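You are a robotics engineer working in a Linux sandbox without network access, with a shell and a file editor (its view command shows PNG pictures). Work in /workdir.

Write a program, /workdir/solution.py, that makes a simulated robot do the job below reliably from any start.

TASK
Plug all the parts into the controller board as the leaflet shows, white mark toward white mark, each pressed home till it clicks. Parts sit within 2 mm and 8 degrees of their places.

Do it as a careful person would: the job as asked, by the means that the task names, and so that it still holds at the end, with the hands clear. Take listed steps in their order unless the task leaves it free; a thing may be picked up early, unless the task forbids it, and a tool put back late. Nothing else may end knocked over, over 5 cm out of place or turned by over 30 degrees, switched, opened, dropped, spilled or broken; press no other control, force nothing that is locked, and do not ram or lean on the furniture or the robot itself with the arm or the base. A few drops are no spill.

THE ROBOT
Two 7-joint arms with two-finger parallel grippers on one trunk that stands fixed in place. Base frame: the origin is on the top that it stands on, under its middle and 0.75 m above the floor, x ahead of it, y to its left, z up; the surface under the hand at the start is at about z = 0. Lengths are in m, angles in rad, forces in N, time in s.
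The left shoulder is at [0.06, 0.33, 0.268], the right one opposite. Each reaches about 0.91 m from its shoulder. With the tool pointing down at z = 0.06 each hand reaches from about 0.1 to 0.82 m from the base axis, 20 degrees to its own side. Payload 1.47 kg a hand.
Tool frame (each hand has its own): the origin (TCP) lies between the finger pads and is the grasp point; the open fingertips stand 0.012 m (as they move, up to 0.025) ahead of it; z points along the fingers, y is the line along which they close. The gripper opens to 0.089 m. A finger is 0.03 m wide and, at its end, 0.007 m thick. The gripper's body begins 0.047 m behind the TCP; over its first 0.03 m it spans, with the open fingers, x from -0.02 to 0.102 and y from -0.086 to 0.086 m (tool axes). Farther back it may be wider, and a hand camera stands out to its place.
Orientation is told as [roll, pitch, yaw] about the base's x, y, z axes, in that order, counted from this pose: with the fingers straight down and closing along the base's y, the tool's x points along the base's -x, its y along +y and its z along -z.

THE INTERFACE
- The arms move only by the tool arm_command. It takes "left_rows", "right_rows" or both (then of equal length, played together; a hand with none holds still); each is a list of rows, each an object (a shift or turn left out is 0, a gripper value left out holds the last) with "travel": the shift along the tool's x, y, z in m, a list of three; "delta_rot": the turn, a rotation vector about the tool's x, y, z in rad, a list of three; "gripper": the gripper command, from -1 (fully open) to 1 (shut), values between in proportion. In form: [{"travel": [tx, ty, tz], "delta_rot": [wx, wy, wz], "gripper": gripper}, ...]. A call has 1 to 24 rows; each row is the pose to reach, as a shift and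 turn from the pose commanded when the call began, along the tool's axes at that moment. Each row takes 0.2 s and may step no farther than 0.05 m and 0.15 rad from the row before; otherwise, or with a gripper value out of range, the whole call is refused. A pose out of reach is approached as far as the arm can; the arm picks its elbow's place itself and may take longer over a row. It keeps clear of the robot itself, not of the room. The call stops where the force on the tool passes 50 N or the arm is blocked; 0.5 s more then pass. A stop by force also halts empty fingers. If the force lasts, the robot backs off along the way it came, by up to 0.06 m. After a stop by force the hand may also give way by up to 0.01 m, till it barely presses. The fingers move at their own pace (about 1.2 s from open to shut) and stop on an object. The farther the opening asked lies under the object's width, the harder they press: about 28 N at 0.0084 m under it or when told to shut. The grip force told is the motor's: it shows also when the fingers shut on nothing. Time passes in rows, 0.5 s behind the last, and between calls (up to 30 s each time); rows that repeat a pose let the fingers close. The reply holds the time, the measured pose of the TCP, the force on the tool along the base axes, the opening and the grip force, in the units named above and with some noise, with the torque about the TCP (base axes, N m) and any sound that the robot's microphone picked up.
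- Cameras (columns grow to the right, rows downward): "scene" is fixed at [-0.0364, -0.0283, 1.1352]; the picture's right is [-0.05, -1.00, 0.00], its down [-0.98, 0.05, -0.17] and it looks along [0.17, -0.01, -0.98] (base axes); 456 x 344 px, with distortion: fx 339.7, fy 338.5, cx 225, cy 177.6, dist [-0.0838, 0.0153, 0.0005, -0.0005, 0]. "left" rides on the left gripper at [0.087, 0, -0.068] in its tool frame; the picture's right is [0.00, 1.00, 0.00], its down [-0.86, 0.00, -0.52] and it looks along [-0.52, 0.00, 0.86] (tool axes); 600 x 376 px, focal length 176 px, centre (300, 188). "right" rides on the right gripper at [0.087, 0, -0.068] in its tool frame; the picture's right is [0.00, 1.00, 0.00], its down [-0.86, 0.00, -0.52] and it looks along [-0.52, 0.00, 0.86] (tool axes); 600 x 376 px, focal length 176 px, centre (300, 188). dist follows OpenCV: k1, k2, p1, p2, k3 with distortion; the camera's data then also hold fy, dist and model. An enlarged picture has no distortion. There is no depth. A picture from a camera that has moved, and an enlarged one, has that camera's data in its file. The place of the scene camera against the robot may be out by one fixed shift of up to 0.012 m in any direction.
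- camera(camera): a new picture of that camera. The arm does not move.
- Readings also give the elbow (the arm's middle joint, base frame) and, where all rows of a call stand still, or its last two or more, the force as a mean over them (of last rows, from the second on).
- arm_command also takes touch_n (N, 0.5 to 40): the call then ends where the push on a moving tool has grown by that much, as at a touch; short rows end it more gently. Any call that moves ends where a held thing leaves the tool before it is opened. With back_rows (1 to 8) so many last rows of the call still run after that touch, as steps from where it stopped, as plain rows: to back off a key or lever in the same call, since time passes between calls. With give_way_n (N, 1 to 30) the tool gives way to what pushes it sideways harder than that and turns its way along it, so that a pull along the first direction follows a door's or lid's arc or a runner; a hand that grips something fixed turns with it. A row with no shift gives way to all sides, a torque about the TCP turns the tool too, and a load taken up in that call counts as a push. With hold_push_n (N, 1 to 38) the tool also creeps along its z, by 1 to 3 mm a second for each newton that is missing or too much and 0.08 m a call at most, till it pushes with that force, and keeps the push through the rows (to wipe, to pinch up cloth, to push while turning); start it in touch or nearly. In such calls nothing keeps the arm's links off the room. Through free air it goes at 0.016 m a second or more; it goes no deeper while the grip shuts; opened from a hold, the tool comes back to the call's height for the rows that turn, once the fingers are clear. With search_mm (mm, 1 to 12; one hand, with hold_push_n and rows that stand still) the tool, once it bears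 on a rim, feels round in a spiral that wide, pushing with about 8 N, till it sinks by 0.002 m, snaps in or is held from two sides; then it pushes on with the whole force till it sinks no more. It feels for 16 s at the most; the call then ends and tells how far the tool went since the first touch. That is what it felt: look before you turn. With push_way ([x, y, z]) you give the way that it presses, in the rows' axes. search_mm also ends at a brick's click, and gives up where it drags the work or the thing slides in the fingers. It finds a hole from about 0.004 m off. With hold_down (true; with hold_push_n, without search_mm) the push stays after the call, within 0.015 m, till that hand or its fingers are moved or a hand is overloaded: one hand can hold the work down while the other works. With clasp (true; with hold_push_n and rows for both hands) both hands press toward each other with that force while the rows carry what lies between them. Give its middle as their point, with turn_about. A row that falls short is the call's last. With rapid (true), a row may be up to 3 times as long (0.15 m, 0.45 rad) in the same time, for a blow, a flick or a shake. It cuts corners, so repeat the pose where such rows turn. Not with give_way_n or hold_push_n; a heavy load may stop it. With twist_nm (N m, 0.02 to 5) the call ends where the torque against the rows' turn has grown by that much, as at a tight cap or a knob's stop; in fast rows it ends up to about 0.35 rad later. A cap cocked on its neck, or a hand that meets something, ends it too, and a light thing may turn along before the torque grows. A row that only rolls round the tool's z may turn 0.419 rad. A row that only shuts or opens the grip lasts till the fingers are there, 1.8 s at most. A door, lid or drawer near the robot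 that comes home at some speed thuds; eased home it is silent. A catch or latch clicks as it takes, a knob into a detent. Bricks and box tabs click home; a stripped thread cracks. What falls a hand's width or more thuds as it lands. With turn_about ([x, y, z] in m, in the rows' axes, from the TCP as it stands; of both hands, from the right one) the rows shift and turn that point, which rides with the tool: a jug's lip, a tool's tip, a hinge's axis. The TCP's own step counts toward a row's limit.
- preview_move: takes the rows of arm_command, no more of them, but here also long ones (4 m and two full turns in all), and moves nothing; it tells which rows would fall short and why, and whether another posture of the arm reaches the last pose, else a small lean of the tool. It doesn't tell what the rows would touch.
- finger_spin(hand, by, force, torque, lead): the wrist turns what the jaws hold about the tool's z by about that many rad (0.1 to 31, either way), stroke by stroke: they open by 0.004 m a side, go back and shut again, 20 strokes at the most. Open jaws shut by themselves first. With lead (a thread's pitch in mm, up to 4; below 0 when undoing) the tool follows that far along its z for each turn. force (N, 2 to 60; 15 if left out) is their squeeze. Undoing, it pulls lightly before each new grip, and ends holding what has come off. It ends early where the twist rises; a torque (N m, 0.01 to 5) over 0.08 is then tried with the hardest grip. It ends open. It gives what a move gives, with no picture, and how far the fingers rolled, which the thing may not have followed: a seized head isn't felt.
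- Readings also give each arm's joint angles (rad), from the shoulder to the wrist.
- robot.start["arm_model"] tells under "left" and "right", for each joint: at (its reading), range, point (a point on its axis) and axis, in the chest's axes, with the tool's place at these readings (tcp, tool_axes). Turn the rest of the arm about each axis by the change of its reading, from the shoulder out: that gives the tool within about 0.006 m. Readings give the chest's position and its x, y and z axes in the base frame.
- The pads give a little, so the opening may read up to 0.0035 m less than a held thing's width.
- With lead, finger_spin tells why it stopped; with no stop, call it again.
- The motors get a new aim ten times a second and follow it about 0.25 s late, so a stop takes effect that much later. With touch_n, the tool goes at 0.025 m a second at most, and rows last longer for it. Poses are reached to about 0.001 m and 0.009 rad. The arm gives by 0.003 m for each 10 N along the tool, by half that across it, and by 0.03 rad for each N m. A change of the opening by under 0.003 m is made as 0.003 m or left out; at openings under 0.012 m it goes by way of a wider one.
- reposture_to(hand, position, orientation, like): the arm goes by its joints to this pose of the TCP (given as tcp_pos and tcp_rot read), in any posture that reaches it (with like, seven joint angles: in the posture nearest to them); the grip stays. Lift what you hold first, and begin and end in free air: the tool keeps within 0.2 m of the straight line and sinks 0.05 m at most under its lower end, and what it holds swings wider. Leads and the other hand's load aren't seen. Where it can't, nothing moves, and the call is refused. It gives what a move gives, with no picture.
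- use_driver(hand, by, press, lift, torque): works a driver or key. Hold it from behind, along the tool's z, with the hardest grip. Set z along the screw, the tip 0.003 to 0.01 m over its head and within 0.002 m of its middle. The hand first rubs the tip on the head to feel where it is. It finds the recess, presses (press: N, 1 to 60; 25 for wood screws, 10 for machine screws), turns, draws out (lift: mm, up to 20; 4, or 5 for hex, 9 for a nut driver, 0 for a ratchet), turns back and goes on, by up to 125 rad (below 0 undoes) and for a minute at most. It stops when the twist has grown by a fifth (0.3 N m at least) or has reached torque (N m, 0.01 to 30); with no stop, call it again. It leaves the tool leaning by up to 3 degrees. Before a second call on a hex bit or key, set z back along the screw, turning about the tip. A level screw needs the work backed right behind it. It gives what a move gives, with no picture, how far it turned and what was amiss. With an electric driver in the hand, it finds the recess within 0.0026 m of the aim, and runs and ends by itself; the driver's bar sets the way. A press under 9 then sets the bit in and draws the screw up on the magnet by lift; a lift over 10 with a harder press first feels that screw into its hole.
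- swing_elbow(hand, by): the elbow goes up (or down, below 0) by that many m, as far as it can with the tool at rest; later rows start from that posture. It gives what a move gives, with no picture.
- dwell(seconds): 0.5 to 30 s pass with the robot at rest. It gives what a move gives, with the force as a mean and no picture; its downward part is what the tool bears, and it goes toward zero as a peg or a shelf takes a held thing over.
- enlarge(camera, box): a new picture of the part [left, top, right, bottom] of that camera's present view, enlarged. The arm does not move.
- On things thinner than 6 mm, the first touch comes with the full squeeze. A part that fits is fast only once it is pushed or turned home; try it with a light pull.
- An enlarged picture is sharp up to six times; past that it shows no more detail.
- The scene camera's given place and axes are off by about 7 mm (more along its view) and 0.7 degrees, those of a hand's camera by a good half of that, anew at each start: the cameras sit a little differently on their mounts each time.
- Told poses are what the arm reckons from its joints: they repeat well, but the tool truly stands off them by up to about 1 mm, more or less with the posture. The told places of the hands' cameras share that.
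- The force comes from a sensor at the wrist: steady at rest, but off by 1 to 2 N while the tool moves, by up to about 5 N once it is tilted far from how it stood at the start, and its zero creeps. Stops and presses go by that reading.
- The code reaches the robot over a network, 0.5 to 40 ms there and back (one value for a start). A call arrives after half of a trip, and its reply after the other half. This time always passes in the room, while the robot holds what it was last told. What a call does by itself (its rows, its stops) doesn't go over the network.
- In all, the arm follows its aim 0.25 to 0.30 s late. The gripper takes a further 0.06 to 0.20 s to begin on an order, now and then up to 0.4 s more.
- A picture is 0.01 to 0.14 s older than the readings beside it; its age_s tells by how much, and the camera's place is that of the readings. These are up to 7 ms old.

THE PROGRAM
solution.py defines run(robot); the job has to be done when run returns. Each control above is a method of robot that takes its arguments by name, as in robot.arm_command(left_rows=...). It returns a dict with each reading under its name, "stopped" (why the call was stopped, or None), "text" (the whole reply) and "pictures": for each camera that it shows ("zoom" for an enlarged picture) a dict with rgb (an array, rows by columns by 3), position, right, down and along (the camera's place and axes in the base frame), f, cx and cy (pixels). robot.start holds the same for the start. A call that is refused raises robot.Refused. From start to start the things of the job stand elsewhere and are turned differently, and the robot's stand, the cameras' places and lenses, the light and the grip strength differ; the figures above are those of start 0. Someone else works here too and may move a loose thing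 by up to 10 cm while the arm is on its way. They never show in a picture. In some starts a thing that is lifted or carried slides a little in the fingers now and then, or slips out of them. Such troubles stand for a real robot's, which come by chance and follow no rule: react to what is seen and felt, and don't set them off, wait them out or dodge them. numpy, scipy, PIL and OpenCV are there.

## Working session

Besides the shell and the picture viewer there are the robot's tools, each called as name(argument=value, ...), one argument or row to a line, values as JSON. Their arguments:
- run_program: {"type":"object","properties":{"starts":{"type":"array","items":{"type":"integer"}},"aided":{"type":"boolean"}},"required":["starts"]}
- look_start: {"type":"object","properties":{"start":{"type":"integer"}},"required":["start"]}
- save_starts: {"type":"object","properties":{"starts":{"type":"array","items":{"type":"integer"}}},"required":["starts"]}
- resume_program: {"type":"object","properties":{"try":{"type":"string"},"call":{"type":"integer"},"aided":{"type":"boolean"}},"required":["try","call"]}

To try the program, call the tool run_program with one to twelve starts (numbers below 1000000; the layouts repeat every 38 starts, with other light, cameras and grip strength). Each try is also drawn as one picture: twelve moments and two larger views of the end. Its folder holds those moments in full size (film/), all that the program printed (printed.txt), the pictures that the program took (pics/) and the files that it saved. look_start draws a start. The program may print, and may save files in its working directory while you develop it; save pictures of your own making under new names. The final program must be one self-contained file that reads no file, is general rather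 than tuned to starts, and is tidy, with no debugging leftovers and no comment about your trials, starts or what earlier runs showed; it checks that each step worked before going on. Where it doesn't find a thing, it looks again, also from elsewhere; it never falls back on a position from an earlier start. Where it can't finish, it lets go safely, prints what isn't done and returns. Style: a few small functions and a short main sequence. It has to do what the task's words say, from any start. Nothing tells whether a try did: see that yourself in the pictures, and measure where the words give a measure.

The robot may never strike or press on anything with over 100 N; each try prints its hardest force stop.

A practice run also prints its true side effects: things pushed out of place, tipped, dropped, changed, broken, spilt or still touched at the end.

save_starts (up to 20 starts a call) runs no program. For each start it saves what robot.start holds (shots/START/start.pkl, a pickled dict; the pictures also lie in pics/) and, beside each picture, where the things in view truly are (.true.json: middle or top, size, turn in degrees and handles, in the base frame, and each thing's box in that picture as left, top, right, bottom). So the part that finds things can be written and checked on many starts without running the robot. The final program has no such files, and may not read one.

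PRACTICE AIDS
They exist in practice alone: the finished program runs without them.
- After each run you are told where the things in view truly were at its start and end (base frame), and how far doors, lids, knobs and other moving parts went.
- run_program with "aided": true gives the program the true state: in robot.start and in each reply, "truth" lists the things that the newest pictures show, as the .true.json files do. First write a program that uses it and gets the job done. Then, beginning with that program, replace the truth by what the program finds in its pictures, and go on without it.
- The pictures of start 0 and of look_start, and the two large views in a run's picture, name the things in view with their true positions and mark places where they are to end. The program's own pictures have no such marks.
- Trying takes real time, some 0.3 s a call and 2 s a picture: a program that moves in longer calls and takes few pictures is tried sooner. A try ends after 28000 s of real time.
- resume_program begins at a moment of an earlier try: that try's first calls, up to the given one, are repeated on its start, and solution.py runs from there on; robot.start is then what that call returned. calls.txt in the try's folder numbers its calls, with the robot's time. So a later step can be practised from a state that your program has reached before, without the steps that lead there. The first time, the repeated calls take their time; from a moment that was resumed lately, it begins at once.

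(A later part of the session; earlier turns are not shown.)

```bash
cd /workdir && cat src/d_view.py src/f_plan.py
```

```text
# ---------------------------------------------------------------- pictures and the board

class View:
    """A hand camera's picture; the camera's told place is corrected by the arm's calibration."""

    def __init__(self, arm, picture, rgb):
        self.arm, self.rgb, self.focal, self.opening = arm, rgb, picture['f'], arm.width
        self.centre = np.array([picture['cx'], picture['cy']]) - 0.5
        axes = Rotation.from_matrix(np.array([picture[name] for name in ('right', 'down', 'along')]).T)
        self.told = pose(picture['position'], axes.as_matrix())

    @cached_property
    def smooth(self):
        return cv2.GaussianBlur(self.rgb, (0, 0), 0.7)

    def camera(self):
        return self.told @ self.arm.mount

    def project(self, points):
        seen = apply(np.linalg.inv(self.camera()), points)
        return seen[..., :2] / np.maximum(seen[..., 2:], 0.01) * self.focal + self.centre

    def hit(self, pixels, height):
        """Where the rays of these pixels meet a level plane."""
        camera = self.camera()
        rays = (pixels - self.centre) / self.focal @ camera[:3, :2].T + camera[:3, 2]
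        return camera[:3, 3] + rays * (height - camera[2, 3]) / np.minimum(rays[..., 2:], -0.01)

    def sample(self, points):
        """The colours seen at a sheet of points; black outside the picture and behind the gripper."""
        pixels = self.project(points).astype(np.float32)
        rgb = cv2.remap(self.smooth, pixels, None, cv2.INTER_LINEAR)
        aside, down = np.abs(pixels[..., 0] - self.centre[0]) / self.focal, (pixels[..., 1] - self.centre[1]) / self.focal
        rgb[(down > 0.72) | (down > 0.08 + self.opening / 2) & (aside > 3 * self.opening) & (aside < 3 * self.opening + 0.12 + down)] = 0
        return rgb


MARKS = MM * np.array([(x, y, 0) for x, row in (
    (70.1, (110, 60, 5)), (6.2, (110, 60, 10)), (10.4, (-55, -110)), (-43.7, (110, 60)), (-45.3, (-22,)),
    (-97.4, (80,)), (-90.8, (-25, -95))) for y in row])
SCREWS = list(product((-0.089, 0.089), (-0.134, 0.134)))
BOARD_SIZE, BOARD_TOP = np.array([0.22, 0.31]), 0.017


def find_marks(view, slack):
    """The pixels at the middles of white patches that measure 10 x 4 mm, give or take a share."""
    scale = view.focal / (view.camera()[2, 3] - BOARD_TOP)
    kernel = np.ones((int(0.006 * scale) * 2 + 1,) * 2, np.uint8)
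    bright = cv2.morphologyEx(cv2.GaussianBlur(view.rgb, (0, 0), 0.7).min(2), cv2.MORPH_TOPHAT, kernel)
    peak = cv2.dilate(bright, np.ones((int(0.0012 * scale) * 2 + 3,) * 2, np.uint8))
    _, labels, stats, _ = cv2.connectedComponentsWithStats(((bright > peak // 2) & (peak > 35)).astype(np.uint8))
    found = []
    for label, (left, top, width, height, area) in enumerate(stats):
        if area > 16 and max(width, height) < 0.025 * scale:
            pixels = np.argwhere(labels[top:top + height, left:left + width] == label)[:, ::-1] + (left, top)
            points = view.hit(pixels, BOARD_TOP)
            short, long = np.sqrt(12 * np.abs(np.linalg.eigvalsh(np.cov(points[:, :2].T))))
            if abs(short / 0.0046 - 1) < 0.12 + slack and abs(long / 0.0104 - 1) < slack:
                found.append(view.project(points.mean(0)))
    return np.array(found).reshape(-1, 2)


def match_marks(view, pixels, board):
    """Pair the found pixels with those of the board's marks that their sockets don't hide."""
    gaps = np.linalg.norm(view.hit(pixels, board[2, 3])[:, None] - apply(board, MARKS), axis=2)
    camera = apply(np.linalg.inv(board), view.camera()[:3, 3])
    found, marks = np.nonzero((gaps < 0.004) & (camera[0] < MARKS[:, 0] + 0.15 * camera[2]))
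    return view, pixels[found], MARKS[marks]


def find_board(view, pixels):
    """The board's pose that puts the most of its marks on found ones, or None."""
    seen, marks = view.hit(pixels, BOARD_TOP)[:, :2] @ [1, 1j], MARKS[:, :2] @ [1, 1j]
    a, b, c, d = np.indices((len(seen),) * 2 + (len(marks),) * 2).reshape(4, -1)
    spin = (seen[a] - seen[b]) / (marks[c] - marks[d] + 1e-9)
    likely = (c < d) & (np.abs(marks[c] - marks[d]) > 0.07) & (np.abs(np.abs(spin) - 1) < 0.12)
    spin, middle = spin[likely], (seen[a] - spin * marks[c])[likely]
    counts = [np.clip(1 - (np.abs(seen[:, None] - m - s * marks).min(0) / 0.003) ** 2, 0, 1).sum()
              for s, m in zip(spin, middle)]
    if max(counts, default=0) < 5.2:
        return None
    spin, middle, camera = spin[np.argmax(counts)], middle[np.argmax(counts)], view.camera()[:3, 3]
    return pose(camera + ((middle.real, middle.imag, BOARD_TOP) - camera) / abs(spin), turn(2, np.angle(spin)))


def nudged(frame, change):
    """A pose changed by (x, y, yaw)."""
    return pose(frame[:3, 3] + (*change[:2], 0), turn(2, change[2]) @ frame[:3, :3])


def mark_errors(matches, board):
    return np.concatenate([(view.hit(pixels, board[2, 3]) - apply(board, marks))[:, :2].ravel()
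                           for view, pixels, marks in matches]) / (0.2 * MM)


def calibrate(arm, views, board):
    """Fit the camera's mount and the board's pose to the marks in several views; give that pose, or None."""
    def errors(values):
        arm.mount = pose(values[:3], Rotation.from_rotvec(values[3:6]).as_matrix())
        return np.r_[mark_errors(matches, nudged(board, values[6:])), values[:3] / 0.008, values[3:6] / 0.015]

    values = np.zeros(9)
    for slack in (0.2, 0.1):
        sightings = [(view, find_marks(view, slack)) for view in views]
        matches = [match_marks(view, pixels, seen) for view, pixels in sightings
                   if (seen := find_board(view, pixels)) is not None]
        if len(matches) < 3:
            return None
        values = least_squares(errors, values, loss='soft_l1', x_scale=0.001).x
        errors(values)
    return nudged(board, values[6:])


def sight_board(view, board, point):
    """The board's pose corrected by the marks in a view, most by those near a point; None if they are too few."""
    def errors(values):
        return np.r_[weights * mark_errors([matched], nudged(board, values)), values[2] / 0.01]

    pixels = find_marks(view, 0.15)
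    if (seen := find_board(view, pixels)) is not None:
        board = raised(seen, BOARD_TOP - seen[2, 3])
    matched = match_marks(view, pixels, board)
    distances = np.linalg.norm(apply(board, matched[2]) - point, axis=1)
    if len(distances) < 2 and not (distances < 0.03).any():
        return None
    weights = np.repeat(1 / np.hypot(1, distances / 0.05), 2)
    return nudged(board, least_squares(errors, np.zeros(3), loss='soft_l1', x_scale=0.001).x)


# ---------------------------------------------------------------- room for the arms

OPEN, PLAY, HOVER = 0.089, 0.005, 0.08
# One finger, from the middle of its tip's inner edge, and the rest of the hand, in the tool's axes (mm).
FINGER = MM * np.vstack([shell((-15, 0, -38), (15, 7, 0), 5), shell((-8, 7, -38), (8, 13, -10), 7),
                         shell((-18, 0, -72), (18, 42, -38), 11)])
BODY = MM * np.vstack([shell(low, high, 16) for low, high in (
    ((-32, -54, -80), (32, 54, -43)), ((-62, -54, -155), (41, 54, -78)), ((32, -18, -105), (102, 18, -57)),
    ((102, -18, -105), (115, 18, -70)), ((-48, -48, -290), (48, 48, -155)))])


def reach(opening):
    """How far the fingertips stand ahead of the TCP."""
    return 0.0252 - 2.6 * (opening - 0.018) ** 2


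def fingers(*openings):
    one = np.vstack([FINGER + (0, opening / 2, reach(opening)) for opening in openings])
    return np.vstack([one, one * (1, -1, 1)])


def strain(joints, before):
    """How awkward postures are: twisted, stretched, folded, near the joints' limits or far from the one before."""
    margins, change = np.minimum(joints - JOINT_LOW, JOINT_HIGH - joints), np.abs(joints - before)
    swing, lean, twist, elbow, _, wrist, _ = joints.T
    return (joints ** 2 @ (0.1, 0, 0.4, 0, 0.4, 0, 0) + 2 * (np.maximum(0.6 - margins, 0) ** 2).sum(1)
            + 2.5 * np.maximum(-np.cos(swing) * np.sin(lean), 0) * np.abs(twist)
            + 8 * np.maximum(1.2 - elbow, 0) ** 2 + 8 * np.maximum(elbow - 2.7, 0) + 2 * np.maximum(0.3 - wrist, 0) ** 2
            + 1.5 * (wrist * before[5] < 0) + 0.2 * change[:, :6].max(1) + 0.06 * change[:, 6])


def pieces(side, start, end):
    """The postures that part a move by the joints into pieces in which the tool neither strays nor sags much."""
    tcp = forward(side, np.linspace(start, end, 12))[2]
    stray = np.linalg.norm(tcp - np.linspace(tcp[0], tcp[-1], 12), axis=1).max()
    if stray < 0.15 and tcp[:, 2].min() > tcp[[0, -1], 2].min() - 0.03:
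        return [end]
    return pieces(side, start, (start + end) / 2) + pieces(side, (start + end) / 2, end)


def tucked(side, joints):
    """The posture that points the same way as this one, with the hand drawn in and up."""
    x, y, _ = forward(side, joints)[1] - SHOULDER[side]
    return np.array([np.arctan2(y, x) * JOINT_SIGN[side][0], -0.2, 0, 1.8, 0, 1.8, joints[6]])


class Room:
    """What a map of heights leaves free for the fingers, the hand and the forearm."""

    def __init__(self, heights):
        self.near, self.wide = cv2.dilate(heights, disc(2)), cv2.dilate(heights, disc(6))
        without_robot = np.where(heights < 0.3, heights, 0)
        self.far, self.low = cv2.dilate(without_robot, np.ones((101, 101), np.uint8)), np.minimum(self.wide, 0.06)

    @staticmethod
    def above(heights, points):
        return (points[..., 2] - heights[cells(points)]).min(-1)

    def gaps(self, tool, *openings):
        """How far the hand could still sink: if it is placed well, and if it is some mm off to a side."""
        tips, body = apply(tool, fingers(*openings)), self.above(self.wide, apply(tool, BODY))
        return min(self.above(self.near, tips), body), min(self.above(self.wide, tips), body - 0.005)

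    def forearm_gap(self, side, joints):
        """The room that the forearm has to spare from what is under it, from the other arm's shoulder and from the trunk."""
        elbow, wrist, _, _ = forward(side, joints)
        forearm = np.linspace(elbow, wrist, 10, axis=-2)
        beside = [np.linalg.norm(forearm[..., :2] - middle, axis=-1).min(-1) - radius
                  for middle, radius in ((SHOULDER[side][:2] * (1, -1), 0.22), (TRUNK, 0.14))]
        return np.min([self.above(self.far, forearm) - 0.06, *beside], axis=0)

    def postures(self, side, tool):
        joints = inverse(side, tool)
        return joints[self.forearm_gap(side, joints) > 0]

    def passable(self, side, start, end, points, tight):
        """Whether the arm, with these points of the tool, goes by its joints from one posture to another in free air.

        Within a hand's width of the tight postures it need only be getting clear, of low things and of tall ones.
        """
        path, count = np.vstack([tight, np.linspace(start, end, 30)]), len(tight)
        _, _, tcp, axes = forward(side, path)
        hand = tcp[:, None] + points @ axes.transpose(0, 2, 1)
        spare = np.array([self.above(self.low, hand) - 0.025, self.above(self.wide, hand) - 0.025, self.forearm_gap(side, path)])
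        nearness = ramp(np.linalg.norm(tcp[:, None] - tcp[:count], axis=2), 0.12, 0)
        return (spare > (nearness * (spare[:, None, :count] - 2 * MM)).min(2, initial=0))[:, count + 1:-1].all()


# ---------------------------------------------------------------- planning

# A grip holds the part at a pose in the tool's frame; the jaws come to it with an opening and shut to a width.
# A step carries the part so to a goal: its seat, or a free spot.
Grip = namedtuple('Grip', 'cost arm joints hold opening width')
Step = namedtuple('Step', 'cost grip goal seats')


def squeeze(skin, give):
    """Where the pads meet a part that gives so far, from its points between the fingertips: (extent, middle, width)."""
    aside, ahead = np.abs(skin[:, 0]) - 0.015, skin[:, 2]
    may, surely = skin[(aside < 1.5 * MM) & (ahead < 1.5 * MM), 1], skin[(aside < -MM) & (ahead < -MM)]
    touched = [surely[np.abs(surely[:, 1] - end) < give] for end in (may.min(initial=1), may.max(initial=-1))]
    if min(map(len, touched)) == 0:
        return 0, None, None
    extent = min(np.ptp(points, axis=0).sum() for points in touched)
    return extent, np.mean([points.mean(0) for points in touched], axis=0), np.ptp(may)


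def squared(rotation):
    """A part's turn with that of its axes set plumb that is nearest to it."""
    axis = np.argmax(np.abs(rotation[2]))
    top = rotation[:, axis] * np.sign(rotation[2, axis])
    return Rotation.from_rotvec(np.cross(top, UP)).as_matrix() @ rotation


def flips(kind, placed):
    """How often a part has to be tipped over before it can be seated; a fuse is seated straight from its side."""
    return max(int(1.5 - np.clip(placed[2, 2] / 1.4, -0.51, 0.51)) - (kind in FUSES), 0)


def cheapest(steps):
    return min((step for step in steps if step and step.cost < np.inf), key=lambda step: step.cost, default=None)


class Planner:
    """Finds the next step toward seating a part in a socket."""

    def __init__(self, bench, arms, part, socket, barred):
        self.bench, self.arms, self.part, self.kind, self.socket, self.barred = bench, arms, part, part.kind, socket, barred
        self.heights = bench.heights(without=part)
        self.room, self.known = Room(self.heights), {}

    def effort(self, arm, tool, before):
        """What it costs an arm to come down to a pose, infinite if it can't or has failed there, and the posture."""
        roughly = arm, *np.rint(tool[:3] * (10, 10, 10, 25)).flat
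        if roughly not in self.known:
            self.known[roughly] = [self.room.postures(arm.side, raised(tool, lift)) for lift in (0, HOVER)]
        low, high = self.known[roughly]
        if not (len(low) and len(high)) or any(arm is other and close(tool, failed, 0.02, 0.2) for other, failed in self.barred):
            return np.inf, None
        joints = low[np.argmin(strain(low, before))]
        far = max(np.linalg.norm((tool[:3, 3] - SHOULDER[arm.side])[:2]) - 0.5, 0)
        return (strain(low, before).min() + strain(high, joints).min()) / 2 + 4 * far, joints

    def placings(self, placed, rotation, across, give):
        """Good places for the hand, so turned, round a part: (cost, tool pose, width)."""
        kind, lying = self.kind, placed[2, 2] < 0.7
        middle, skin = apply(placed, kind.middle), apply(placed, kind.skin)
        span, tilt = np.ptp(skin @ rotation[:, 1]), np.arccos(np.clip(-rotation[2, 2], -1, 1))
        for offset in MM * (np.arange(-18, 19, 3) if lying else np.arange(-12, 13, 6)):
            tool = pose(middle + offset * across - reach(span) * rotation[:, 2], rotation)
            gap, safe_gap = self.room.gaps(tool, span, span + 2 * PLAY)
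            over_foot = middle[2] - 0.015 * np.sin(tilt) - skin[:, 2].min()
            for lift in {max(1.5 * MM - gap, height * MM - over_foot) for height in ([2] if lying else [4, 6.5, 9, 11.5, 14])}:
                tips = middle + offset * across + lift * UP
                extent, touch, width = squeeze((skin - tips) @ rotation, give)
                if extent > 0.004:
                    touch = tips + rotation @ touch
                    lever = np.linalg.norm(np.cross(touch - middle, rotation[:, 1]))
                    cost = 4 * ramp(extent, 0.024, 0) + 80 * lever + 1.5 * ramp(safe_gap + lift, MM, -0.002)
                    yield cost, raised(tool, lift) @ pose((0, (touch - tips) @ rotation[:, 1], 0)), width

    def grips(self, placed, askew=False):
        """The ways to take a part with the hand clear of all else, best first; if askew, also by its corners."""
        axes, found = squared(placed[:3, :3]) if askew else placed[:3, :3], []
        plumb = np.argmax(np.abs(axes[2]))
        down, count = -np.sign(axes[2, plumb]) * axes[:, plumb], 48 if askew else 12 if self.kind.round and plumb == 2 else 4
        tilts = (0, 20, 40) if placed[2, 2] > 0.7 and not askew else (0, 15, 30, 37, 45, 52, 60)
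        for spin, tilt in product(np.arange(count) * 2 * np.pi / count, {*tilts, *np.negative(tilts)}):
            closing = Rotation.from_rotvec(down * spin).apply(axes[:, plumb - 1])
            straight = np.c_[np.cross(closing, down), closing, down]
            rotation = straight @ turn(1, np.radians(tilt))
            placings = self.placings(placed, rotation, straight[:, 0], 0.008 if askew else 0.0003)
            for cost, tool, width in sorted(placings, key=lambda entry: entry[0])[:7]:
                cramped = self.room.gaps(raised(tool, HOVER), OPEN)[1] < 0.015
                for arm in self.arms:
                    effort, joints = self.effort(arm, tool, arm.joints)
                    effort += 0.3 * arm.parked() - 1.5 * arm.hovers(tool) + 2 * cramped + askew * abs(np.sin(2 * spin))
                    found.append(Grip(cost + effort, arm, joints, np.linalg.inv(tool) @ placed,
                                      width + 2 * PLAY if cramped else OPEN, width))
        return sorted((grip for grip in found if grip.cost < np.inf), key=lambda grip: grip.cost)

    def seatings(self, placed):
        """The steps that carry a part straight to its seat."""
        for grip, spin in product(self.grips(placed), range(self.kind.turns)):
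            seat = self.socket.seat(self.bench.board) @ pose(rotation=turn(2, 2 * np.pi * spin / self.kind.turns))
            tool = seat @ np.linalg.inv(grip.hold)
            tilt, facing = np.arccos(np.clip(-tool[2, 2], -1, 1)), abs(tool[:3, 1] @ self.bench.board[:3, 1])
            beyond = (apply(tool, CAMERA) - seat[:3, 3]) @ self.bench.board[:3, 0]
            if tilt < (1.1 if self.kind in FUSES else 0.4) and beyond < 0.03:
                gap, safe_gap = self.room.gaps(tool, grip.width, grip.width + 2 * PLAY)
                if gap > -0.004:
                    cost = (2 * ramp(gap, 0, -0.004) + ramp(safe_gap, 0, -0.01) + 4 * tilt + 2 * (grip.width > 0.04)
                            - 0.3 * facing + (self.kind in DIALS) * ramp(facing, 0.6, 0))
                    yield Step(grip.cost + cost + self.effort(grip.arm, tool, grip.joints)[0], grip, seat, True)

    def spots(self, placed):
        """Level places with room round them, well apart: (cost, point)."""
        room = MM * cv2.distanceTransform(np.uint8(self.bench.level & (self.heights < TRAY_RIM - MM)), cv2.DIST_L2, 3)
        points = sheet(np.array([0.1, -0.65, 0]), (45, 130), 0.01).reshape(-1, 3)
        points = points[room[cells(points)] > np.linalg.norm(self.kind.size[:2]) / 2 + 0.015]
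        points[:, 2] = self.heights[cells(points)]
        ends = placed[:3, 3], self.socket.seat(self.bench.board)[:3, 3]
        inland = MM * cv2.distanceTransform(np.uint8(self.bench.level), cv2.DIST_L2, 3)
        costs = (3.6 * ramp(room[cells(points)], 0.06, 0) + 3 * ramp(inland[cells(points)], 0.13, 0)
                 + sum(np.linalg.norm(points - end, axis=1) for end in ends))
        kept = []
        for index in np.argsort(costs):
            if all(np.linalg.norm(points[index] - other) > 0.05 for _, other in kept):
                kept.append((costs[index], points[index]))
        return kept[:24]

    def set_downs(self, placed, tip_over, askew=False):
        """The steps that carry a part to a free spot, as it rests or tipped toward upright by about a quarter turn."""
        ways = {}
        for grip in self.grips(placed, askew):
            held = np.linalg.inv(grip.hold)
            for way, lean in product((1, -1), (0, 0.28)) if tip_over else [(0, 0)]:
                quarter, back = Rotation.from_rotvec(way * np.outer((np.pi / 2, -lean), held[:3, 1])).as_matrix()
                rest = squared(placed[:3, :3] @ quarter) @ back
                tool = self.kind.resting(rest, 0, 0, 0) @ held
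                useful = (not tip_over or rest[2, 2] > placed[2, 2] + 0.5) and not (self.kind in FUSES and abs(rest[2, 2]) > 0.7)
                if useful and apply(tool, np.vstack([fingers(grip.width), BODY]))[:, 2].min() > 1.5 * MM:
                    cost = grip.cost + np.arccos(np.clip(-tool[2, 2], -1, 1)) * (1 if tip_over else 3) + 25 * lean
                    ways.setdefault((grip.arm, held[:3, :3].round(2).tobytes()), (cost, grip, rest))
        for (cost, grip, rest), (spot_cost, spot) in product(sorted(ways.values(), key=lambda way: way[0])[:6], self.spots(placed)):
            for yaw in np.arange(12) * np.pi / 6:
                goal = self.kind.resting(turn(2, yaw) @ rest, *spot)
                tool = goal @ np.linalg.inv(grip.hold)
                gap, safe_gap = self.room.gaps(tool, grip.width + 2 * PLAY)
                if gap > MM:
                    cramped = 2 * ramp(safe_gap, MM, -0.005) + goal[0, 2]
                    yield Step(cost + spot_cost + cramped + self.effort(grip.arm, tool, grip.joints)[0], grip, goal, False)

    def first_step(self, placed, set_downs):
        """The best first step of a way to seat the part with so many set-downs between, at that way's cost; or None."""
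        steps = self.set_downs(placed, flips(self.kind, placed) == set_downs) if set_downs else self.seatings(placed)
        tried, best = [], None
        for step in sorted((step for step in steps if step.cost < np.inf), key=lambda step: step.cost):
            if step.seats:
                return step
            if len(tried) == 8 or best and best.cost < step.cost + 3 + 6 * set_downs:
                break
            if not any(close(step.goal, goal, 0.1, 0.7) for goal in tried):
                tried.append(step.goal)
                if after := self.first_step(self.kind.settled(step.goal), set_downs - 1):
                    best = cheapest([best, step._replace(cost=step.cost + 3.5 + after.cost)])
        return best

    def plan(self):
        """The next step by the shortest way, by a longer one if that is awkward, or else just out of a tight spot; or None."""
        needed = max(flips(self.kind, self.part.pose), self.bench.uneven(self.part))
        best = self.first_step(self.part.pose, needed)
        if not best or needed < 2 and best.cost > 8 + 5 * (needed + (self.kind in FUSES)):
            best = cheapest([best, self.first_step(self.part.pose, needed + 1)])
        return best or cheapest(self.set_downs(self.part.pose, False, askew=True)) or self.first_step(self.part.pose, 0)
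```

```bash
cd /workdir && cat src/g_arm.py
```

```text
# ---------------------------------------------------------------- moving an arm

# Where a part is tried on its socket, in steps of a little more than the lead-in's width.
TRIALS = [(0, 0), (-1, 0), (0, -1), (1, 0), (0, 1), (-1, -1), (1, -1), (1, 1), (-1, 1), (0, 0)]


class Trouble(Exception):
    """A step did not go as planned."""


class Lost(Trouble):
    """Something is not where it was last seen, so the table has to be mapped anew."""


class Barred(Trouble):
    """An arm can't get to a pose; the arguments are the arm and that pose."""


class Arm:
    """One arm with its hand and its camera.

    It keeps the points of what it holds, whether the part in work has clicked, where it has heard others pop out,
    and how often in a row it has found no route.
    """

    def __init__(self, robot, side):
        self.robot, self.side, self.sign = robot, side, SIDES[side]
        self.mount, self.cast = np.eye(4), None
        self.load, self.clicked, self.pops, self.balks = [], False, [], 0
        self.home = viewpoint((0.2, 0.6 * self.sign, 0.47), 0.6 * self.sign, 0.2)
        self.note(robot.start)
        picture = robot.start['pictures'][side]
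        self.lens = View(self, picture, picture['rgb'])
        self.eye = np.linalg.inv(self.tool) @ self.lens.told

    def note(self, reply):
        rotation = Rotation.from_euler('xyz', reply[f'{self.side}_tcp_rot']).as_matrix() @ DOWN
        self.tool = pose(reply[f'{self.side}_tcp_pos'], rotation)
        self.joints, self.width = np.array(reply[f'{self.side}_joint angles']), reply[f'{self.side}_grip_width']
        for sound in re.findall(r'\b(?:snap|pop)\b', reply['text']):
            if sound == 'pop' and not self.clicked:
                self.pops.append(self.tool[:3, 3])
            self.clicked = sound == 'snap'
        if len(self.load) and self.empty():
            self.load = []
            raise Trouble('a part has slipped out of the fingers')
        if len(self.load) and 'left the tool' in reply['text'] and not self.clicked:
            raise Trouble('a part has shifted in the fingers')
        return reply['stopped']

    def empty(self):
        return self.width < 0.004

    def parked(self):
        return close(self.tool, self.home, 0.02, 0.2)

    def hovers(self, tool):
        return close(self.tool, raised(tool, HOVER), 0.02, 0.3)

    def rows(self, target, stride=0.03):
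        """The rows of a straight move."""
        change = np.linalg.inv(self.tool) @ target
        shift, spin = change[:3, 3], rotvec(change[:3, :3])
        count = min(int(max(np.linalg.norm(shift) / stride, np.linalg.norm(spin) / 0.1)) + 1, 24)
        return [{'travel': (shift * share).tolist(), 'delta_rot': (spin * share).tolist()}
                for share in np.arange(1, count + 1) / count]

    def command(self, rows, **options):
        return self.note(self.robot.arm_command(**{f'{self.side}_rows': rows}, **options))

    def move(self, target, stride=0.03, **options):
        return self.command(self.rows(target, stride), **options)

    def reaches(self, target):
        return 'fall short' not in self.robot.preview_move(**{f'{self.side}_rows': self.rows(target)})['text']

    def grip(self, opening):
        return self.command([{'gripper': 1 - 2 * min(opening / OPEN, 1)}])

    def spread(self, opening):
        if not len(self.load) and abs(opening - self.width) > 0.004:
            self.grip(opening)

    def rest(self, seconds=0.5):
        return self.note(self.robot.dwell(seconds=seconds))

    def route(self, room, tool, lift, refused):
        """Postures that lead through free air to so far over a pose, ending in one that suits going down to it."""
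        def untried(joints):
            return all(np.abs(joints - other).max() > 0.3 for other in refused)

        def best(target, near, pull=20):
            joints = np.reshape(list(filter(untried, room.postures(self.side, target))), (-1, 7))
            return list(joints[np.argsort(strain(joints, near) + pull * np.abs(joints - near).max(1))[:1]])

        def cost(start, end):
            stops = pieces(self.side, start, end)
            if not (all(map(untried, stops)) and room.passable(self.side, start, end, points, [self.joints, goal])):
                return np.inf
            tcp = forward(self.side, np.linspace(start, end, 8))[2]
            detour = np.linalg.norm(tcp - self.tool[:3, 3], axis=1) + np.linalg.norm(tcp - target[:3, 3], axis=1)
            risk = len(self.load) and 30 * (detour.mean() - np.linalg.norm((target - self.tool)[:3, 3]))
            return (len(stops) + np.abs(end - start).max()) * (1 + risk)

        def level(share, height):
            joints = self.joints + share * (goal - self.joints)
            return best(raised(pose((self.tool + share * (target - self.tool))[:3, 3], forward(self.side, joints)[3]), height), joints)

        points, target = np.vstack([BODY, fingers(self.width), *self.load]), raised(tool, lift)
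        while (len(refused) < 8 and room.above(room.near, apply(target, points)) > 0
               and (goals := [joints for low in best(tool, self.joints, 0) for joints in best(target, low)])):
            goal = goals[0]
            over = [joints for near, low in ((self.joints, self.tool), (goal, target))
                    for height in (0.06, 0.15) for joints in best(raised(low, height), near)]
            between = [joints for share in (0.25, 0.5, 0.75) for joints in level(share, 0.03) if len(self.load)]
            drawn_in = [joints + share * (tucked(self.side, joints) - joints)
                        for joints in np.linspace(self.joints, goal, 3) for share in (0.15, 0.4, 1)]
            nodes = [self.joints, *over, *between, *drawn_in, goal]
            costs = [[cost(start, end) if i < j else 0 for j, end in enumerate(nodes)] for i, start in enumerate(nodes)]
            _, before = dijkstra(costs, directed=False, indices=0, return_predecessors=True)
            path = [len(nodes) - 1]
            while path[0] > 0:
                path.insert(0, before[path[0]])
            if path[0] == 0:
                return [joints for i, j in pairwise(path) for joints in pieces(self.side, nodes[i], nodes[j])]
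            refused.append(goal)
        return []

    def travel(self, room, tool, lift=0, opening=OPEN):
        """Go by the joints to a pose, or to so far over it; an empty hand has an opening there."""
        self.spread(min(opening, self.width))
        refused = []
        while stops := self.route(room, tool, lift, refused):
            try:
                for joints in stops:
                    self.reposture(joints, raised(tool, lift) if joints is stops[-1] else None)
                self.balks = 0
                return self.spread(opening)
            except self.robot.Refused:
                refused.append(joints)
                if len(refused) % 3 == 0 and self.joints[3] > 2.6:
                    self.unfold(room)
        self.balks += 1
        if self.balks % 3 == 0 and not (len(self.load) or self.parked()):
            self.withdraw()
        raise Barred(self, tool)

    def withdraw(self):
        """Feel the way up and then to the free air ahead of the shoulder, from a place that no route leads out of."""
        self.move(raised(self.tool, max(0.3 - self.tool[2, 3], 0)), touch_n=7)
        self.move(pose((0.38, 0.3 * self.sign, 0.35), self.tool[:3, :3]), touch_n=7)

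    def unfold(self, room):
        """Take the hand a little up and away from the shoulder, if there is room."""
        outward = (self.tool[:3, 3] - SHOULDER[self.side]) * (1, 1, 0)
        target = pose(0.07 * outward / np.linalg.norm(outward) + 0.04 * UP) @ self.tool
        if room.gaps(target, self.width)[1] > 0.05:
            self.move(target, touch_n=7)

    def reposture(self, joints, tool=None, halvings=3):
        """Go to a posture, by halves if the robot refuses to make the move in one."""
        tool = pose(*forward(self.side, joints)[2:]) if tool is None else tool
        angles = Rotation.from_matrix(tool[:3, :3] @ DOWN).as_euler('xyz')
        try:
            reply = self.robot.reposture_to(hand=self.side, position=tool[:3, 3].tolist(), orientation=angles.tolist(), like=joints.tolist())
        except self.robot.Refused:
            if not (halvings and len(self.load)):
                raise
            self.reposture((self.joints + joints) / 2, None, halvings - 1)
            return self.reposture(joints, tool, halvings - 1)
        if self.note(reply):
            raise Lost(reply['stopped'])

    def enlarged(self, left, top, zoom):
        height, width = np.floor_divide(self.lens.rgb.shape[:2], zoom)
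        box = [int(edge) for edge in (left, top, left + width, top + height)]
        return self.robot.enlarge(camera=self.side, box=box)['pictures']['zoom']

    def look(self, point, zoom):
        """An enlarged view round a point."""
        self.rest()
        self.lens.told, size = self.tool @ self.eye, np.array(self.lens.rgb.shape[1::-1])
        picture = self.enlarged(*np.clip(self.lens.project(point) - size / zoom / 2, 0, size - size // zoom), zoom)
        return View(self, picture, picture['rgb'])

    def scan(self, zoom, rows):
        """A sharp wide view, put together from rows of enlarged pictures that are brought to one exposure."""
        def evened(tile, row, column):
            gain = whole[row * height:(row + 1) * height, column * width:(column + 1) * width].mean((0, 1)) / tile.mean((0, 1))
            return np.uint8(np.minimum(tile * gain, 255))

        self.rest(0.7)
        whole = self.robot.camera(camera=self.side)['pictures'][self.side]['rgb']
        height, width = np.floor_divide(whole.shape[:2], zoom)
        tiles = [[self.enlarged(column * width, row * height, zoom) for column in range(zoom)] for row in range(rows)]
        return View(self, tiles[0][0], np.vstack([np.hstack([evened(tile['rgb'], i, j) for j, tile in enumerate(row)])
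                                                  for i, row in enumerate(tiles)]))

    def height_over(self, tool):
        return (self.tool - tool)[2, 3]

    def push(self, force):
        """Push straight down with a force, giving way to the sides."""
        stopped = self.command([{}] * 10, hold_push_n=force, push_way=(-self.tool[2, :3]).tolist(), give_way_n=1)
        if stopped and not self.clicked:
            raise Barred(self, self.tool)

    def push_home(self, *forces):
        """Push with one force after the other till the click comes."""
        for force in forces:
            if not self.clicked:
                self.push(force)

    def holds(self):
        """Ease off by steps; tell whether the held part has clicked, or else stays put when it is nudged forward and back."""
        self.push(11)
        self.push_home(3)
        start = self.tool
        return self.clicked or all(self.move(pose((shift, 0, 0)) @ start, MM, touch_n=4) and close(self.tool, start, 0.002, 0.1)
                                   for shift in (0.006, -0.006))

    def approach(self, tool, depth):
        """Lower the held part to just over a socket of this depth."""
        self.move(raised(tool, depth + 0.004), touch_n=5)
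        self.rest()

    def twist(self, kind, hold):
        """How a marked round part has turned on its axis from the way it was held, as far as the camera can tell."""
        placed = self.tool @ hold
        view = self.look(apply(placed, kind.size * UP), 4)
        view.opening = OPEN  # Nothing between the fingers is to be blanked.
        seen = aim_mark(kind, view, placed, 4)
        return np.eye(4) if seen is None else pose(rotation=placed[:3, :3].T @ seen[:3, :3])

    def insert(self, tool, depth):
        """Try the held part on and round a socket of this depth till it sinks in, and push it; tell whether it is in."""
        self.approach(tool, depth)
        if self.height_over(tool) > depth + 0.008:
            raise Lost('something is in the way')
        for aim in (pose((x * 1.6 * MM, y * 1.6 * MM, 0)) @ tool for x, y in TRIALS):
            self.move(pose((*aim[:2, 3], self.tool[2, 3] - MM), tool[:3, :3]), touch_n=5)
            self.move(raised(aim, -0.003), 0.0015, touch_n=4)
            self.push_home(7, 14)
            if self.clicked or self.height_over(tool) < 0.62 * depth + 0.8 * MM or self.holds():
                self.push_home(27)
                if self.holds():
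                    return True
            self.rise(tool[2, 3] + depth + 0.01)
        return False

    def rise(self, height):
        """Go straight up to a height."""
        self.move(raised(self.tool, max(height - self.tool[2, 3], 0)))

    def let_go(self):
        """Open the fingers a little and rise clear."""
        self.load = []
        self.grip(self.width + 2 * PLAY)
        self.rise(self.tool[2, 3] + HOVER)
```

```bash
cd /workdir && cat src/h_job.py; cat dev/hooks.py
```

```text
# ---------------------------------------------------------------- the job

class Job:
    """Both arms, what they know of the table, and the sockets that are done."""

    def __init__(self, robot):
        self.arms = [Arm(robot, side) for side in SIDES]
        self.seated, self.barred, self.denied, self.places, self.bench, self.stale = [], [], [], [], None, True
        self.lookouts, self.mishaps = cycle([(0.31, 0.4), (0.25, 0.3), (0.35, 0.5)]), 0

    def bring(self, arm, tool, lift=0, opening=OPEN):
        """Get the other arm out of the way and this one to a pose, or to so far over it."""
        room = Room(self.bench.heights() if self.bench else np.zeros(CELLS, np.float32))
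        for other in self.arms:
            if other is not arm and not other.parked():
                other.travel(room, other.home)
        if arm:
            arm.travel(room, tool, lift, opening)

    def view_board(self, arm, ahead, middle):
        """A wide view from so far ahead over the board, which is thought to lie at that y, and its pose in that view."""
        for x, y in ((ahead, 0.1), (0.28, -0.1), (0.25, 0.25), (0.22, 0)):
            self.bring(arm, viewpoint((x, middle + y * arm.sign, 0.45), 0, 0.33))
            view = arm.scan(4, 3)
            if (board := find_board(view, find_marks(view, 0.2))) is not None:
                return view, raised(board, BOARD_TOP - board[2, 3])
        raise Lost('the board is not in sight')

    def calibrate(self, arm, overview, board):
        """Learn how the arm's camera sits and tints; give the board's pose as it then shows."""
        views = [overview]
        for x, y, yaw, pitch in ((-0.12, 0, 0, 0), (-0.08, -0.07, 1.57, 0.1), (-0.08, 0.07, -1.57, 0.1)):
            self.bring(arm, viewpoint(apply(board, (x, y * arm.sign, 0.19)), yaw * arm.sign, pitch))
            views.append(arm.scan(2, 2))
        if (board := calibrate(arm, views, board)) is None:
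            raise Lost("the board's marks are not clear")
        arm.cast = white_balance(overview, board)
        return board

    def survey(self):
        """Map the table and find the loose parts, each time from other places."""
        views, board = [], self.bench.board if self.bench else np.eye(4)
        ahead, aside = next(self.lookouts)
        for arm in self.arms:
            view, board = self.view_board(arm, ahead, board[1, 3])
            if arm.cast is None:
                board = self.calibrate(arm, view, board)
            self.bring(arm, viewpoint((ahead, board[1, 3] + aside * arm.sign, 0.45), 0, 0.33))
            views += [view, arm.scan(4, 3)]
        self.bench, self.barred, self.stale = Bench(*map_ground(views, board), board, self.seated), [], False
        self.bench.seek(views)
        self.suspect(board[:3, 3])

    def suspect(self, point):
        """Note the places where missing parts are to be sought: round a point first, then all over the table."""
        places = grid([0.08, 0.32, 0.56], self.bench.board[1, 3] + np.array([-0.38, 0, 0.38]), [0.02]).reshape(-1, 3)
        self.places = [np.r_[point[:2], 0.02], *sorted(places, key=lambda place: np.linalg.norm(place - point))]

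    def search(self, point):
        """Look for the missing parts round a point, from three sides."""
        arm, views = self.arms[int(point[1] < 0)], []
        for back, aside in ((0.13, -0.13), (0.02, 0), (0.13, 0.13)):
            x = np.clip(point[0] - back, 0.2, 0.45)
            with suppress(Barred):
                self.bring(arm, viewpoint((x, point[1] + aside, 0.38), 0, 0.35 - np.arctan2(point[0] - x, 0.36)))
                views.append(arm.look(point, 3))
                self.follow_board(sight_board(views[-1], self.bench.board, point))
        if len(views) > 1:
            self.bench.seek(views)

    def follow_board(self, board):
        """Take the board to be where it was just seen; if it has moved far, the rest of the map is stale."""
        if board is not None:
            self.stale |= not close(self.bench.board, board, 0.01, 0.1)
            self.bench.place(board)

    def examine(self, arm, part):
        """Look closely at a part from where the arm is, and from other sides in doubt or after mishaps."""
        sides = iter(np.arctan2(-arm.tool[0, 1], arm.tool[1, 1]) + np.pi * np.array([1, 0.5, -0.5, 0.25, -0.25]))
        while self.bench.inspect(part, arm.look(part.middle(), 3)):
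            for yaw in sides if self.bench.doubtful(part) or part.looks < min(self.mishaps, 3) else []:
                with suppress(Barred):
                    self.bring(arm, viewpoint(part.middle() + turn(2, yaw) @ (-0.13, 0, 0.18), yaw, 0))
                    break
            else:
                return
        self.bench.loose.remove(part)
        self.stale |= not any(map(part.near, self.denied))
        self.denied.append(part)
        raise Trouble(f'the {part.kind.name} is not where it seemed to be')

    def take(self, part, grip, exactly):
        """Come down round a part and close on it, if need be exactly as planned; give the grip as it has turned out."""
        arm, tool = grip.arm, part.pose @ np.linalg.inv(grip.hold)
        part.patches, part.looks, part.visits = [], 0, []
        if not arm.reaches(tool):
            raise Barred(arm, tool)
        arm.command([row | {'gripper': 1 - 2 * (grip.width + 2 * PLAY) / OPEN} for row in arm.rows(raised(tool, HOVER))])
        arm.move(tool, touch_n=7)
        if down := arm.height_over(tool) < 0.004:
            arm.grip(0)
        if not down or arm.empty() or exactly and abs(arm.width - grip.width) > 0.0022:
            arm.let_go()
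            self.barred += [(arm, tool)] * (self.mishaps > 0)
            raise Trouble(f'the {part.kind.name} was not gripped')
        self.bench.loose.remove(part)
        hold = pose((np.linalg.inv(arm.tool) @ tool)[:3, 3] * (1, 0, 1)) @ grip.hold
        arm.load = apply(hold, part.kind.corners)
        return grip._replace(hold=hold)

    def set_down(self, kind, grip, goal):
        """Carry the held part to a place and let go of it there."""
        arm, tool = grip.arm, goal @ np.linalg.inv(grip.hold)
        self.bring(arm, tool, HOVER)
        if not arm.reaches(tool):
            raise Barred(arm, tool)
        arm.move(raised(tool, -MM), touch_n=5)
        arm.let_go()
        self.bench.loose.append(Part(kind, kind.settled(goal)))

    def sight(self, arm, point):
        """The board's pose as the arm's camera shows it near a point; if the marks are hidden, from nearer the robot."""
        for step_back in (0, 0.06, 0.06):
            if step_back:
                with suppress(Barred):
                    self.bring(arm, pose((-step_back, 0, step_back / 2)) @ arm.tool)
            seen = sight_board(arm.look(point, 2), self.bench.board, point)
            if seen is not None or (seen := sight_board(arm.scan(3, 3), self.bench.board, point)) is not None:
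                return seen
        raise Lost('the board is not where it was')

    def plug_in(self, socket, grip, seat):
        """Carry the held part to its socket and push it home."""
        arm, board, depth = grip.arm, self.bench.board, socket.kind.rim - socket.kind.foot
        self.bring(arm, seat @ np.linalg.inv(grip.hold), HOVER)
        self.follow_board(self.sight(arm, seat[:3, 3]))
        seat = self.bench.board @ np.linalg.inv(board) @ seat
        tool = seat @ np.linalg.inv(grip.hold)
        if not close(self.bench.board, board, 0.01, 0.1):
            return self.plug_in(socket, grip, seat)
        if not arm.hovers(tool):
            self.bring(arm, tool, HOVER)
        if not arm.reaches(tool):
            raise Barred(arm, tool)
        arm.approach(tool, depth)
        if socket.kind in DIALS:
            tool = seat @ np.linalg.inv(grip.hold @ arm.twist(socket.kind, grip.hold))
        if not arm.insert(tool, depth):
            self.barred.append((arm, tool))
            raise Trouble(f'the {socket.kind.name} did not go in')
        off_seat = pose((arm.tool - tool)[:3, 3] * (1, 1, 0))
        arm.let_go()
        if not arm.clicked:
            self.press(Part(socket.kind, off_seat @ seat))

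    def poise(self, part):
        """Bring an arm's shut fingertips, or else their corner, over a part; give that arm and its pose when they touch."""
        def effort(way):
            arm, tool = way
            return strain(room.postures(arm.side, tool), arm.joints).min(initial=np.inf) + 3 * arm.parked() + 15 * abs(tool[2, 0])

        room, top = Room(self.bench.heights()), raised(part.pose, part.kind.size[2])
        tools = [top @ pose(rotation=turn(2, yaw) @ turn(1, 0.3 * lean) @ DOWN) @ pose((0.015 * lean, 0, -reach(0)))
                 for yaw, lean in product(np.arange(4) * np.pi / 2, (0, 1, -1))]
        for arm, tool in sorted(product(self.arms, tools), key=effort):
            with suppress(Barred):
                self.bring(arm, tool, 0.04, opening=0)
                return arm, tool
        raise Trouble(f'the {part.kind.name} is out of reach of the fingertips')

    def press(self, part):
        """Press a part that sits in its socket harder than the grip can, with the shut fingertips."""
        self.bench.loose.append(part)
        arm, tool = self.poise(part)
        self.bench.loose.remove(part)
        arm.move(raised(tool, 0.01), touch_n=5)
        if arm.move(raised(tool, -0.005), 0.0015, touch_n=4) and arm.height_over(tool) < 0.0055:
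            arm.push_home(20, 30, 38, 38)
        arm.rise(tool[2, 3] + HOVER)
        if not arm.clicked:
            raise Trouble(f'the {part.kind.name} did not click')

    def put_back(self, part, grip):
        """After a failed step, return a part that is still held, or else lower it where it is; get the hand clear."""
        arm = grip.arm
        with suppress(Trouble):
            arm.rise(0.13)
            if len(arm.load):
                return self.set_down(part.kind, grip, part.pose)
        self.suspect(arm.tool[:3, 3])
        with suppress(Trouble):
            if len(arm.load):
                arm.move(raised(arm.tool, 0.02 - arm.tool[2, 3]), touch_n=5)
                arm.let_go()
        arm.rise(0.13)

    def choose(self, socket):
        """A part for a socket, first one that has fallen on the board, and the next step with it."""
        def rank(part):
            return not self.bench.on_board(part.middle()), flips(part.kind, part.pose), not part.looks

        for part in sorted((part for part in self.bench.loose if part.kind is socket.kind), key=rank):
            if step := Planner(self.bench, self.arms, part, socket, self.barred).plan():
                return part, step
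        raise Lost(f'no {socket.kind.name} is in sight and in reach')

    def advance(self, socket):
        """Do the next thing toward filling a socket: look at a part, set it down better, or plug it in."""
        part, step = self.choose(socket)
        arm, tool = step.grip.arm, part.pose @ np.linalg.inv(step.grip.hold)
        if not (part.looks and arm.hovers(tool)):
            if sum(close(tool, other, 0.02, 0.2) for other in part.visits) > 1:
                raise Barred(arm, tool)
            part.visits.append(tool)
            self.bring(arm, tool, HOVER, step.grip.opening)
            return self.examine(arm, part)
        grip = self.take(part, step.grip, step.seats)
        try:
            arm.move(raised(tool, HOVER))
            self.plug_in(socket, grip, step.goal) if step.seats else self.set_down(part.kind, grip, step.goal)
        except Trouble:
            self.put_back(part, grip)
            raise

    def heed_sounds(self, socket):
        """Count the socket in work as done if its part has clicked, and any that was heard to give up its part as not."""
        for arm in self.arms:
            for point in arm.pops[:len(self.seated)]:
                self.seated.remove(min(self.seated, key=lambda done: np.linalg.norm(done.seat(self.bench.board)[:3, 3] - point)))
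                self.suspect(point)
            if arm.clicked:
                self.seated.append(socket)
            arm.clicked, arm.pops = False, []

    def fill(self, socket):
        """Work on a socket till its part has clicked, looking over the table again whenever something is amiss."""
        surveys = self.mishaps = 0
        for _ in range(80):
            try:
                if self.stale:
                    surveys += 1
                    self.survey()
                elif self.places and self.bench.missing():
                    self.search(self.places.pop(0))
                else:
                    self.advance(socket)
            except Barred as trouble:
                arm, tool = trouble.args
                self.barred.append((arm, tool))
                self.mishaps += tool is arm.home
            except Trouble as trouble:
                print(trouble)
                self.mishaps += 1
                self.stale |= isinstance(trouble, Lost)
            self.heed_sounds(socket)
            if socket in self.seated or self.stale and surveys == 5 or self.mishaps == 15:
                return


def run(robot):
    job = Job(robot)
    for socket in 2 * SOCKETS:
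        if socket not in job.seated:
            job.fill(socket)
    with suppress(Trouble):
        job.bring(None, None)
    if left_over := [socket.kind.name for socket in SOCKETS if socket not in job.seated]:
        print('Not plugged in:', ', '.join(left_over))


# ======== dev logging (not part of the final program)
import pickle, time, re, traceback
np.set_printoptions(precision=1, suppress=True, linewidth=200)
LOG = open('log.txt', 'w'); NOW = [0]; TRUTH = [None]; NPIC = [0]; BOARD = [None]
def log(*a): print(f'{NOW[0]:6.1f}', *a, file=LOG, flush=True)
class Spy:
    def __init__(s, r): s.r, s.start, s.Refused, s.n = r, r.start, r.Refused, 0
    def __getattr__(s, name):
        def f(**k):
            s.n += 1
            try: rep = getattr(s.r, name)(**k)
            except s.Refused as e: log('  REFUSED', name, e, np.array(k.get('like', [])), np.array(k.get('position', [])) * 1e3); raise
            NOW[0] = rep.get('time_s', NOW[0]); TRUTH[0] = rep.get('truth', TRUTH[0])
            side = k.get('hand') or ('left' if 'left_rows' in k else 'right' if 'right_rows' in k else None)
            extra = ' | '.join(l for l in rep['text'].split('\n') if not re.match(r'(time_s|left_|right_|chest|\w+ joints allow)', l))
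            if name in ('arm_command', 'reposture_to'):
                o = {a: b for a, b in k.items() if a in ('touch_n', 'hold_push_n', 'search_mm')}
                log(f'  #{s.n} {name[:3]} {side[0]}', np.array(rep[side + '_tcp_pos']) * 1e3, 'F', np.array(rep[side + '_force']), f"w {rep[side + '_grip_width'] * 1e3:.1f}", o or '',
                    str(np.array(rep[side + '_joint angles'])) + ('*' if np.abs(np.array(rep[side + '_joint angles']) - k['like']).max() > .3 else '') if 'like' in k else '', rep['stopped'] or '', extra[:300])
            elif name == 'preview_move' and 'every row' not in extra: log('  preview', extra[:300])
            return rep
        return f
def pdesc(p):
    T = p.pose; d = T[:3, 0] if T[2, 2] > .7 else T[:3, 2]
    return f"{p.kind.name} {p.middle() * 1e3} tilt {np.degrees(np.arccos(np.clip(T[2, 2], -1, 1))):.0f} dir {np.degrees(np.arctan2(d[1], d[0])):.0f} up {'xyz'[np.abs(T[2, :3]).argmax()]} m {p.margin:.0f}"
def tdesc(T): return f"({T[:3, 3] * 1e3} tilt {np.degrees(np.arcsin(np.clip(-T[2, 0], -1, 1))):.0f} yaw {np.degrees(np.arctan2(-T[0, 1], T[1, 1])):.0f})"
def near_truth(point):
    if not TRUTH[0]: return ''
    T = TRUTH[0]; T = T['things'] if isinstance(T, dict) and 'things' in T else T
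    if isinstance(T, dict): T = [t for v in T.values() for t in (v['things'] if isinstance(v, dict) else v)]
    T = [t for t in T if 'centre' in t]
    if not T: return ''
    t = min(T, key=lambda t: np.linalg.norm(t['centre'] - point)); return f"TRUE {t['name'][:12]} err {(point - t['centre']) * 1e3} yaw {t.get('yaw')} tilt {t.get('tilt')}"
def hook(owner, name, after=None, before=None):
    f = owner[name] if isinstance(owner, dict) else getattr(owner, name)
    def g(*a, **k):
        t = time.process_time()
        if before: before(*a, **k)
        try: r = f(*a, **k)
        except Trouble as e: log('!!', name, type(e).__name__, e if not isinstance(e, Barred) else tdesc(e.args[1])); raise
        if after: after(r, time.process_time() - t, *a, **k)
        return r
    owner.__setitem__(name, g) if isinstance(owner, dict) else setattr(owner, name, g)
def dump(name, views):
    pickle.dump([(v.arm.side, v.arm.mount, v.arm.cast, BOARD[0], v.told, v.focal, v.centre, cv2.imencode('.png', v.rgb)[1], v.opening) for v in views], open(name, 'wb'))
def shot(view, tag):
    NPIC[0] += 1; dump(f'v{NPIC[0]:03}_{tag}.pkl', [view]); return NPIC[0]
def all_truth():
    T = TRUTH[0] or []; T = T['things'] if isinstance(T, dict) and 'things' in T else T
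    if isinstance(T, dict): T = [t for v in T.values() for t in (v['things'] if isinstance(v, dict) else v)]
    return [t for t in T if 'centre' in t]
def before_seek(b, views): OLD[0] = list(b.loose); BOARD[0] = b.board
def after_seek(r, t, b, views):
    tag = 'survey' if len(views) == 4 else 'search'
    dump(f'{tag}{int(NOW[0])}.pkl', views); log(f'SEEK {tag} {t:.0f}s', len(b.loose), 'board', b.board[:3, 3] * 1e3, 'missing', [k.name for k in b.missing().elements()])
    if tag == 'survey': pickle.dump(((b.ground.astype('f2'), b.slopes.astype('f2')), b.level, b.board, [(p.kind.name, p.pose) for p in b.loose], [SOCKETS.index(s) for s in b.seated]), open(f'bench{int(NOW[0])}.pkl', 'wb'))
    else: pickle.dump((b.board, [(p.kind.name, p.pose) for p in OLD[0]], [SOCKETS.index(s) for s in b.seated], all_truth()), open(f'state{int(NOW[0])}.pkl', 'wb'))
    for p in b.loose:
        if p not in OLD[0]: log('    ' if tag == 'survey' else 'FOUND', pdesc(p), near_truth(p.middle()) if tag == 'search' else '')
hook(Bench, 'seek', after_seek, before_seek)
hook(Bench, 'inspect', lambda r, t, b, p, v: log(f'INSPECT v{shot(v, "part")} {t:.1f}s', r, pdesc(p), 'q', np.array([a.belief(p.kind, p.pose) for a in p.patches]), near_truth(p.middle())))
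hook(Planner, 'plan', lambda s, t, P: log(f'PLAN {t:.1f}s', P.kind.name, s and f"{s.grip.arm.side} c {s.cost:.1f} w {s.grip.width * 1e3:.1f} {tdesc(P.part.pose @ np.linalg.inv(s.grip.hold))} -> {'SEAT' if s.seats else 'spot'} {tdesc(s.goal @ np.linalg.inv(s.grip.hold))}"))
OLD = [None, None]
def after_sight(r, t, view, board, point):
    if r is not None: BOARD[0] = r
    log(f'SIGHT v{shot(view, "board")}', r is not None and (len(match_marks(view, find_marks(view, .15), r)[1]), (apply(r @ np.linalg.inv(board), point) - point) * 1e3),
        near_truth(apply(view.arm.tool, view.arm.load.min(0) / 2 + view.arm.load.max(0) / 2)) if len(view.arm.load) else '')
hook(globals(), 'sight_board', after_sight)
hook(Arm, 'insert', lambda r, t, arm, tool, depth: log('INSERT', r, 'click' if arm.clicked else 'silent', (arm.tool - tool)[:3, 3] * 1e3), lambda arm, tool, depth: log('HOME', tool[:3, 3] * 1e3))
def before_take(job, part, grip, exactly): OLD[1:] = [grip, part]; log('TAKE', part.kind.name)
hook(Job, 'take', None, before_take)
hook(globals(), 'calibrate', lambda r, t, arm, views, b: log('CAL', arm.side, arm.mount[:3, 3] * 1e3, rotvec(arm.mount[:3, :3]) * 1e3, r is not None and r[:3, 3] * 1e3))
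for _n in ('advance', 'survey', 'search'): hook(Job, _n)
hook(Job, 'press', None, lambda j, p: log('PRESS top', (p.pose[2, 3] + p.kind.size[2] + reach(0)) * 1e3))
hook(Job, 'put_back', None, lambda *a: log('PUTBACK'))
hook(Job, 'fill', lambda r, t, job, s: log('FILLED', s.kind.name, s in job.seated))
class Enough(BaseException): pass
def cap(job, socket):
    if NOW[0] > CAP: raise Enough
CAP = 3300
_advance = Job.advance
Job.advance = lambda job, socket: cap(job, socket) or _advance(job, socket)
_run = run
def run(robot):
    try: _run(Spy(robot))
    except Enough: log('CAPPED')
    except Exception: log(traceback.format_exc()); raise
_look = Arm.look
def look(arm, point, zoom): LAST[0] = _look(arm, point, zoom); return LAST[0]
LAST = [None]; Arm.look = look
def after_twist(r, t, arm, kind, hold):
    T = arm.tool @ hold; n = shot(LAST[0], 'held'); pickle.dump((kind.name, T), open(f'h{n:03}.pkl', 'wb'))
    log(f'TWIST v{n} {t:.1f}s', kind.name, 'by %.1f' % np.degrees(rotvec(r[:3, :3])[2]), 'to %.1f' % (np.degrees(rotvec((T @ r)[:3, :3])[2]) - 90), near_truth(apply(T, kind.middle)))
hook(Arm, 'twist', after_twist)
```

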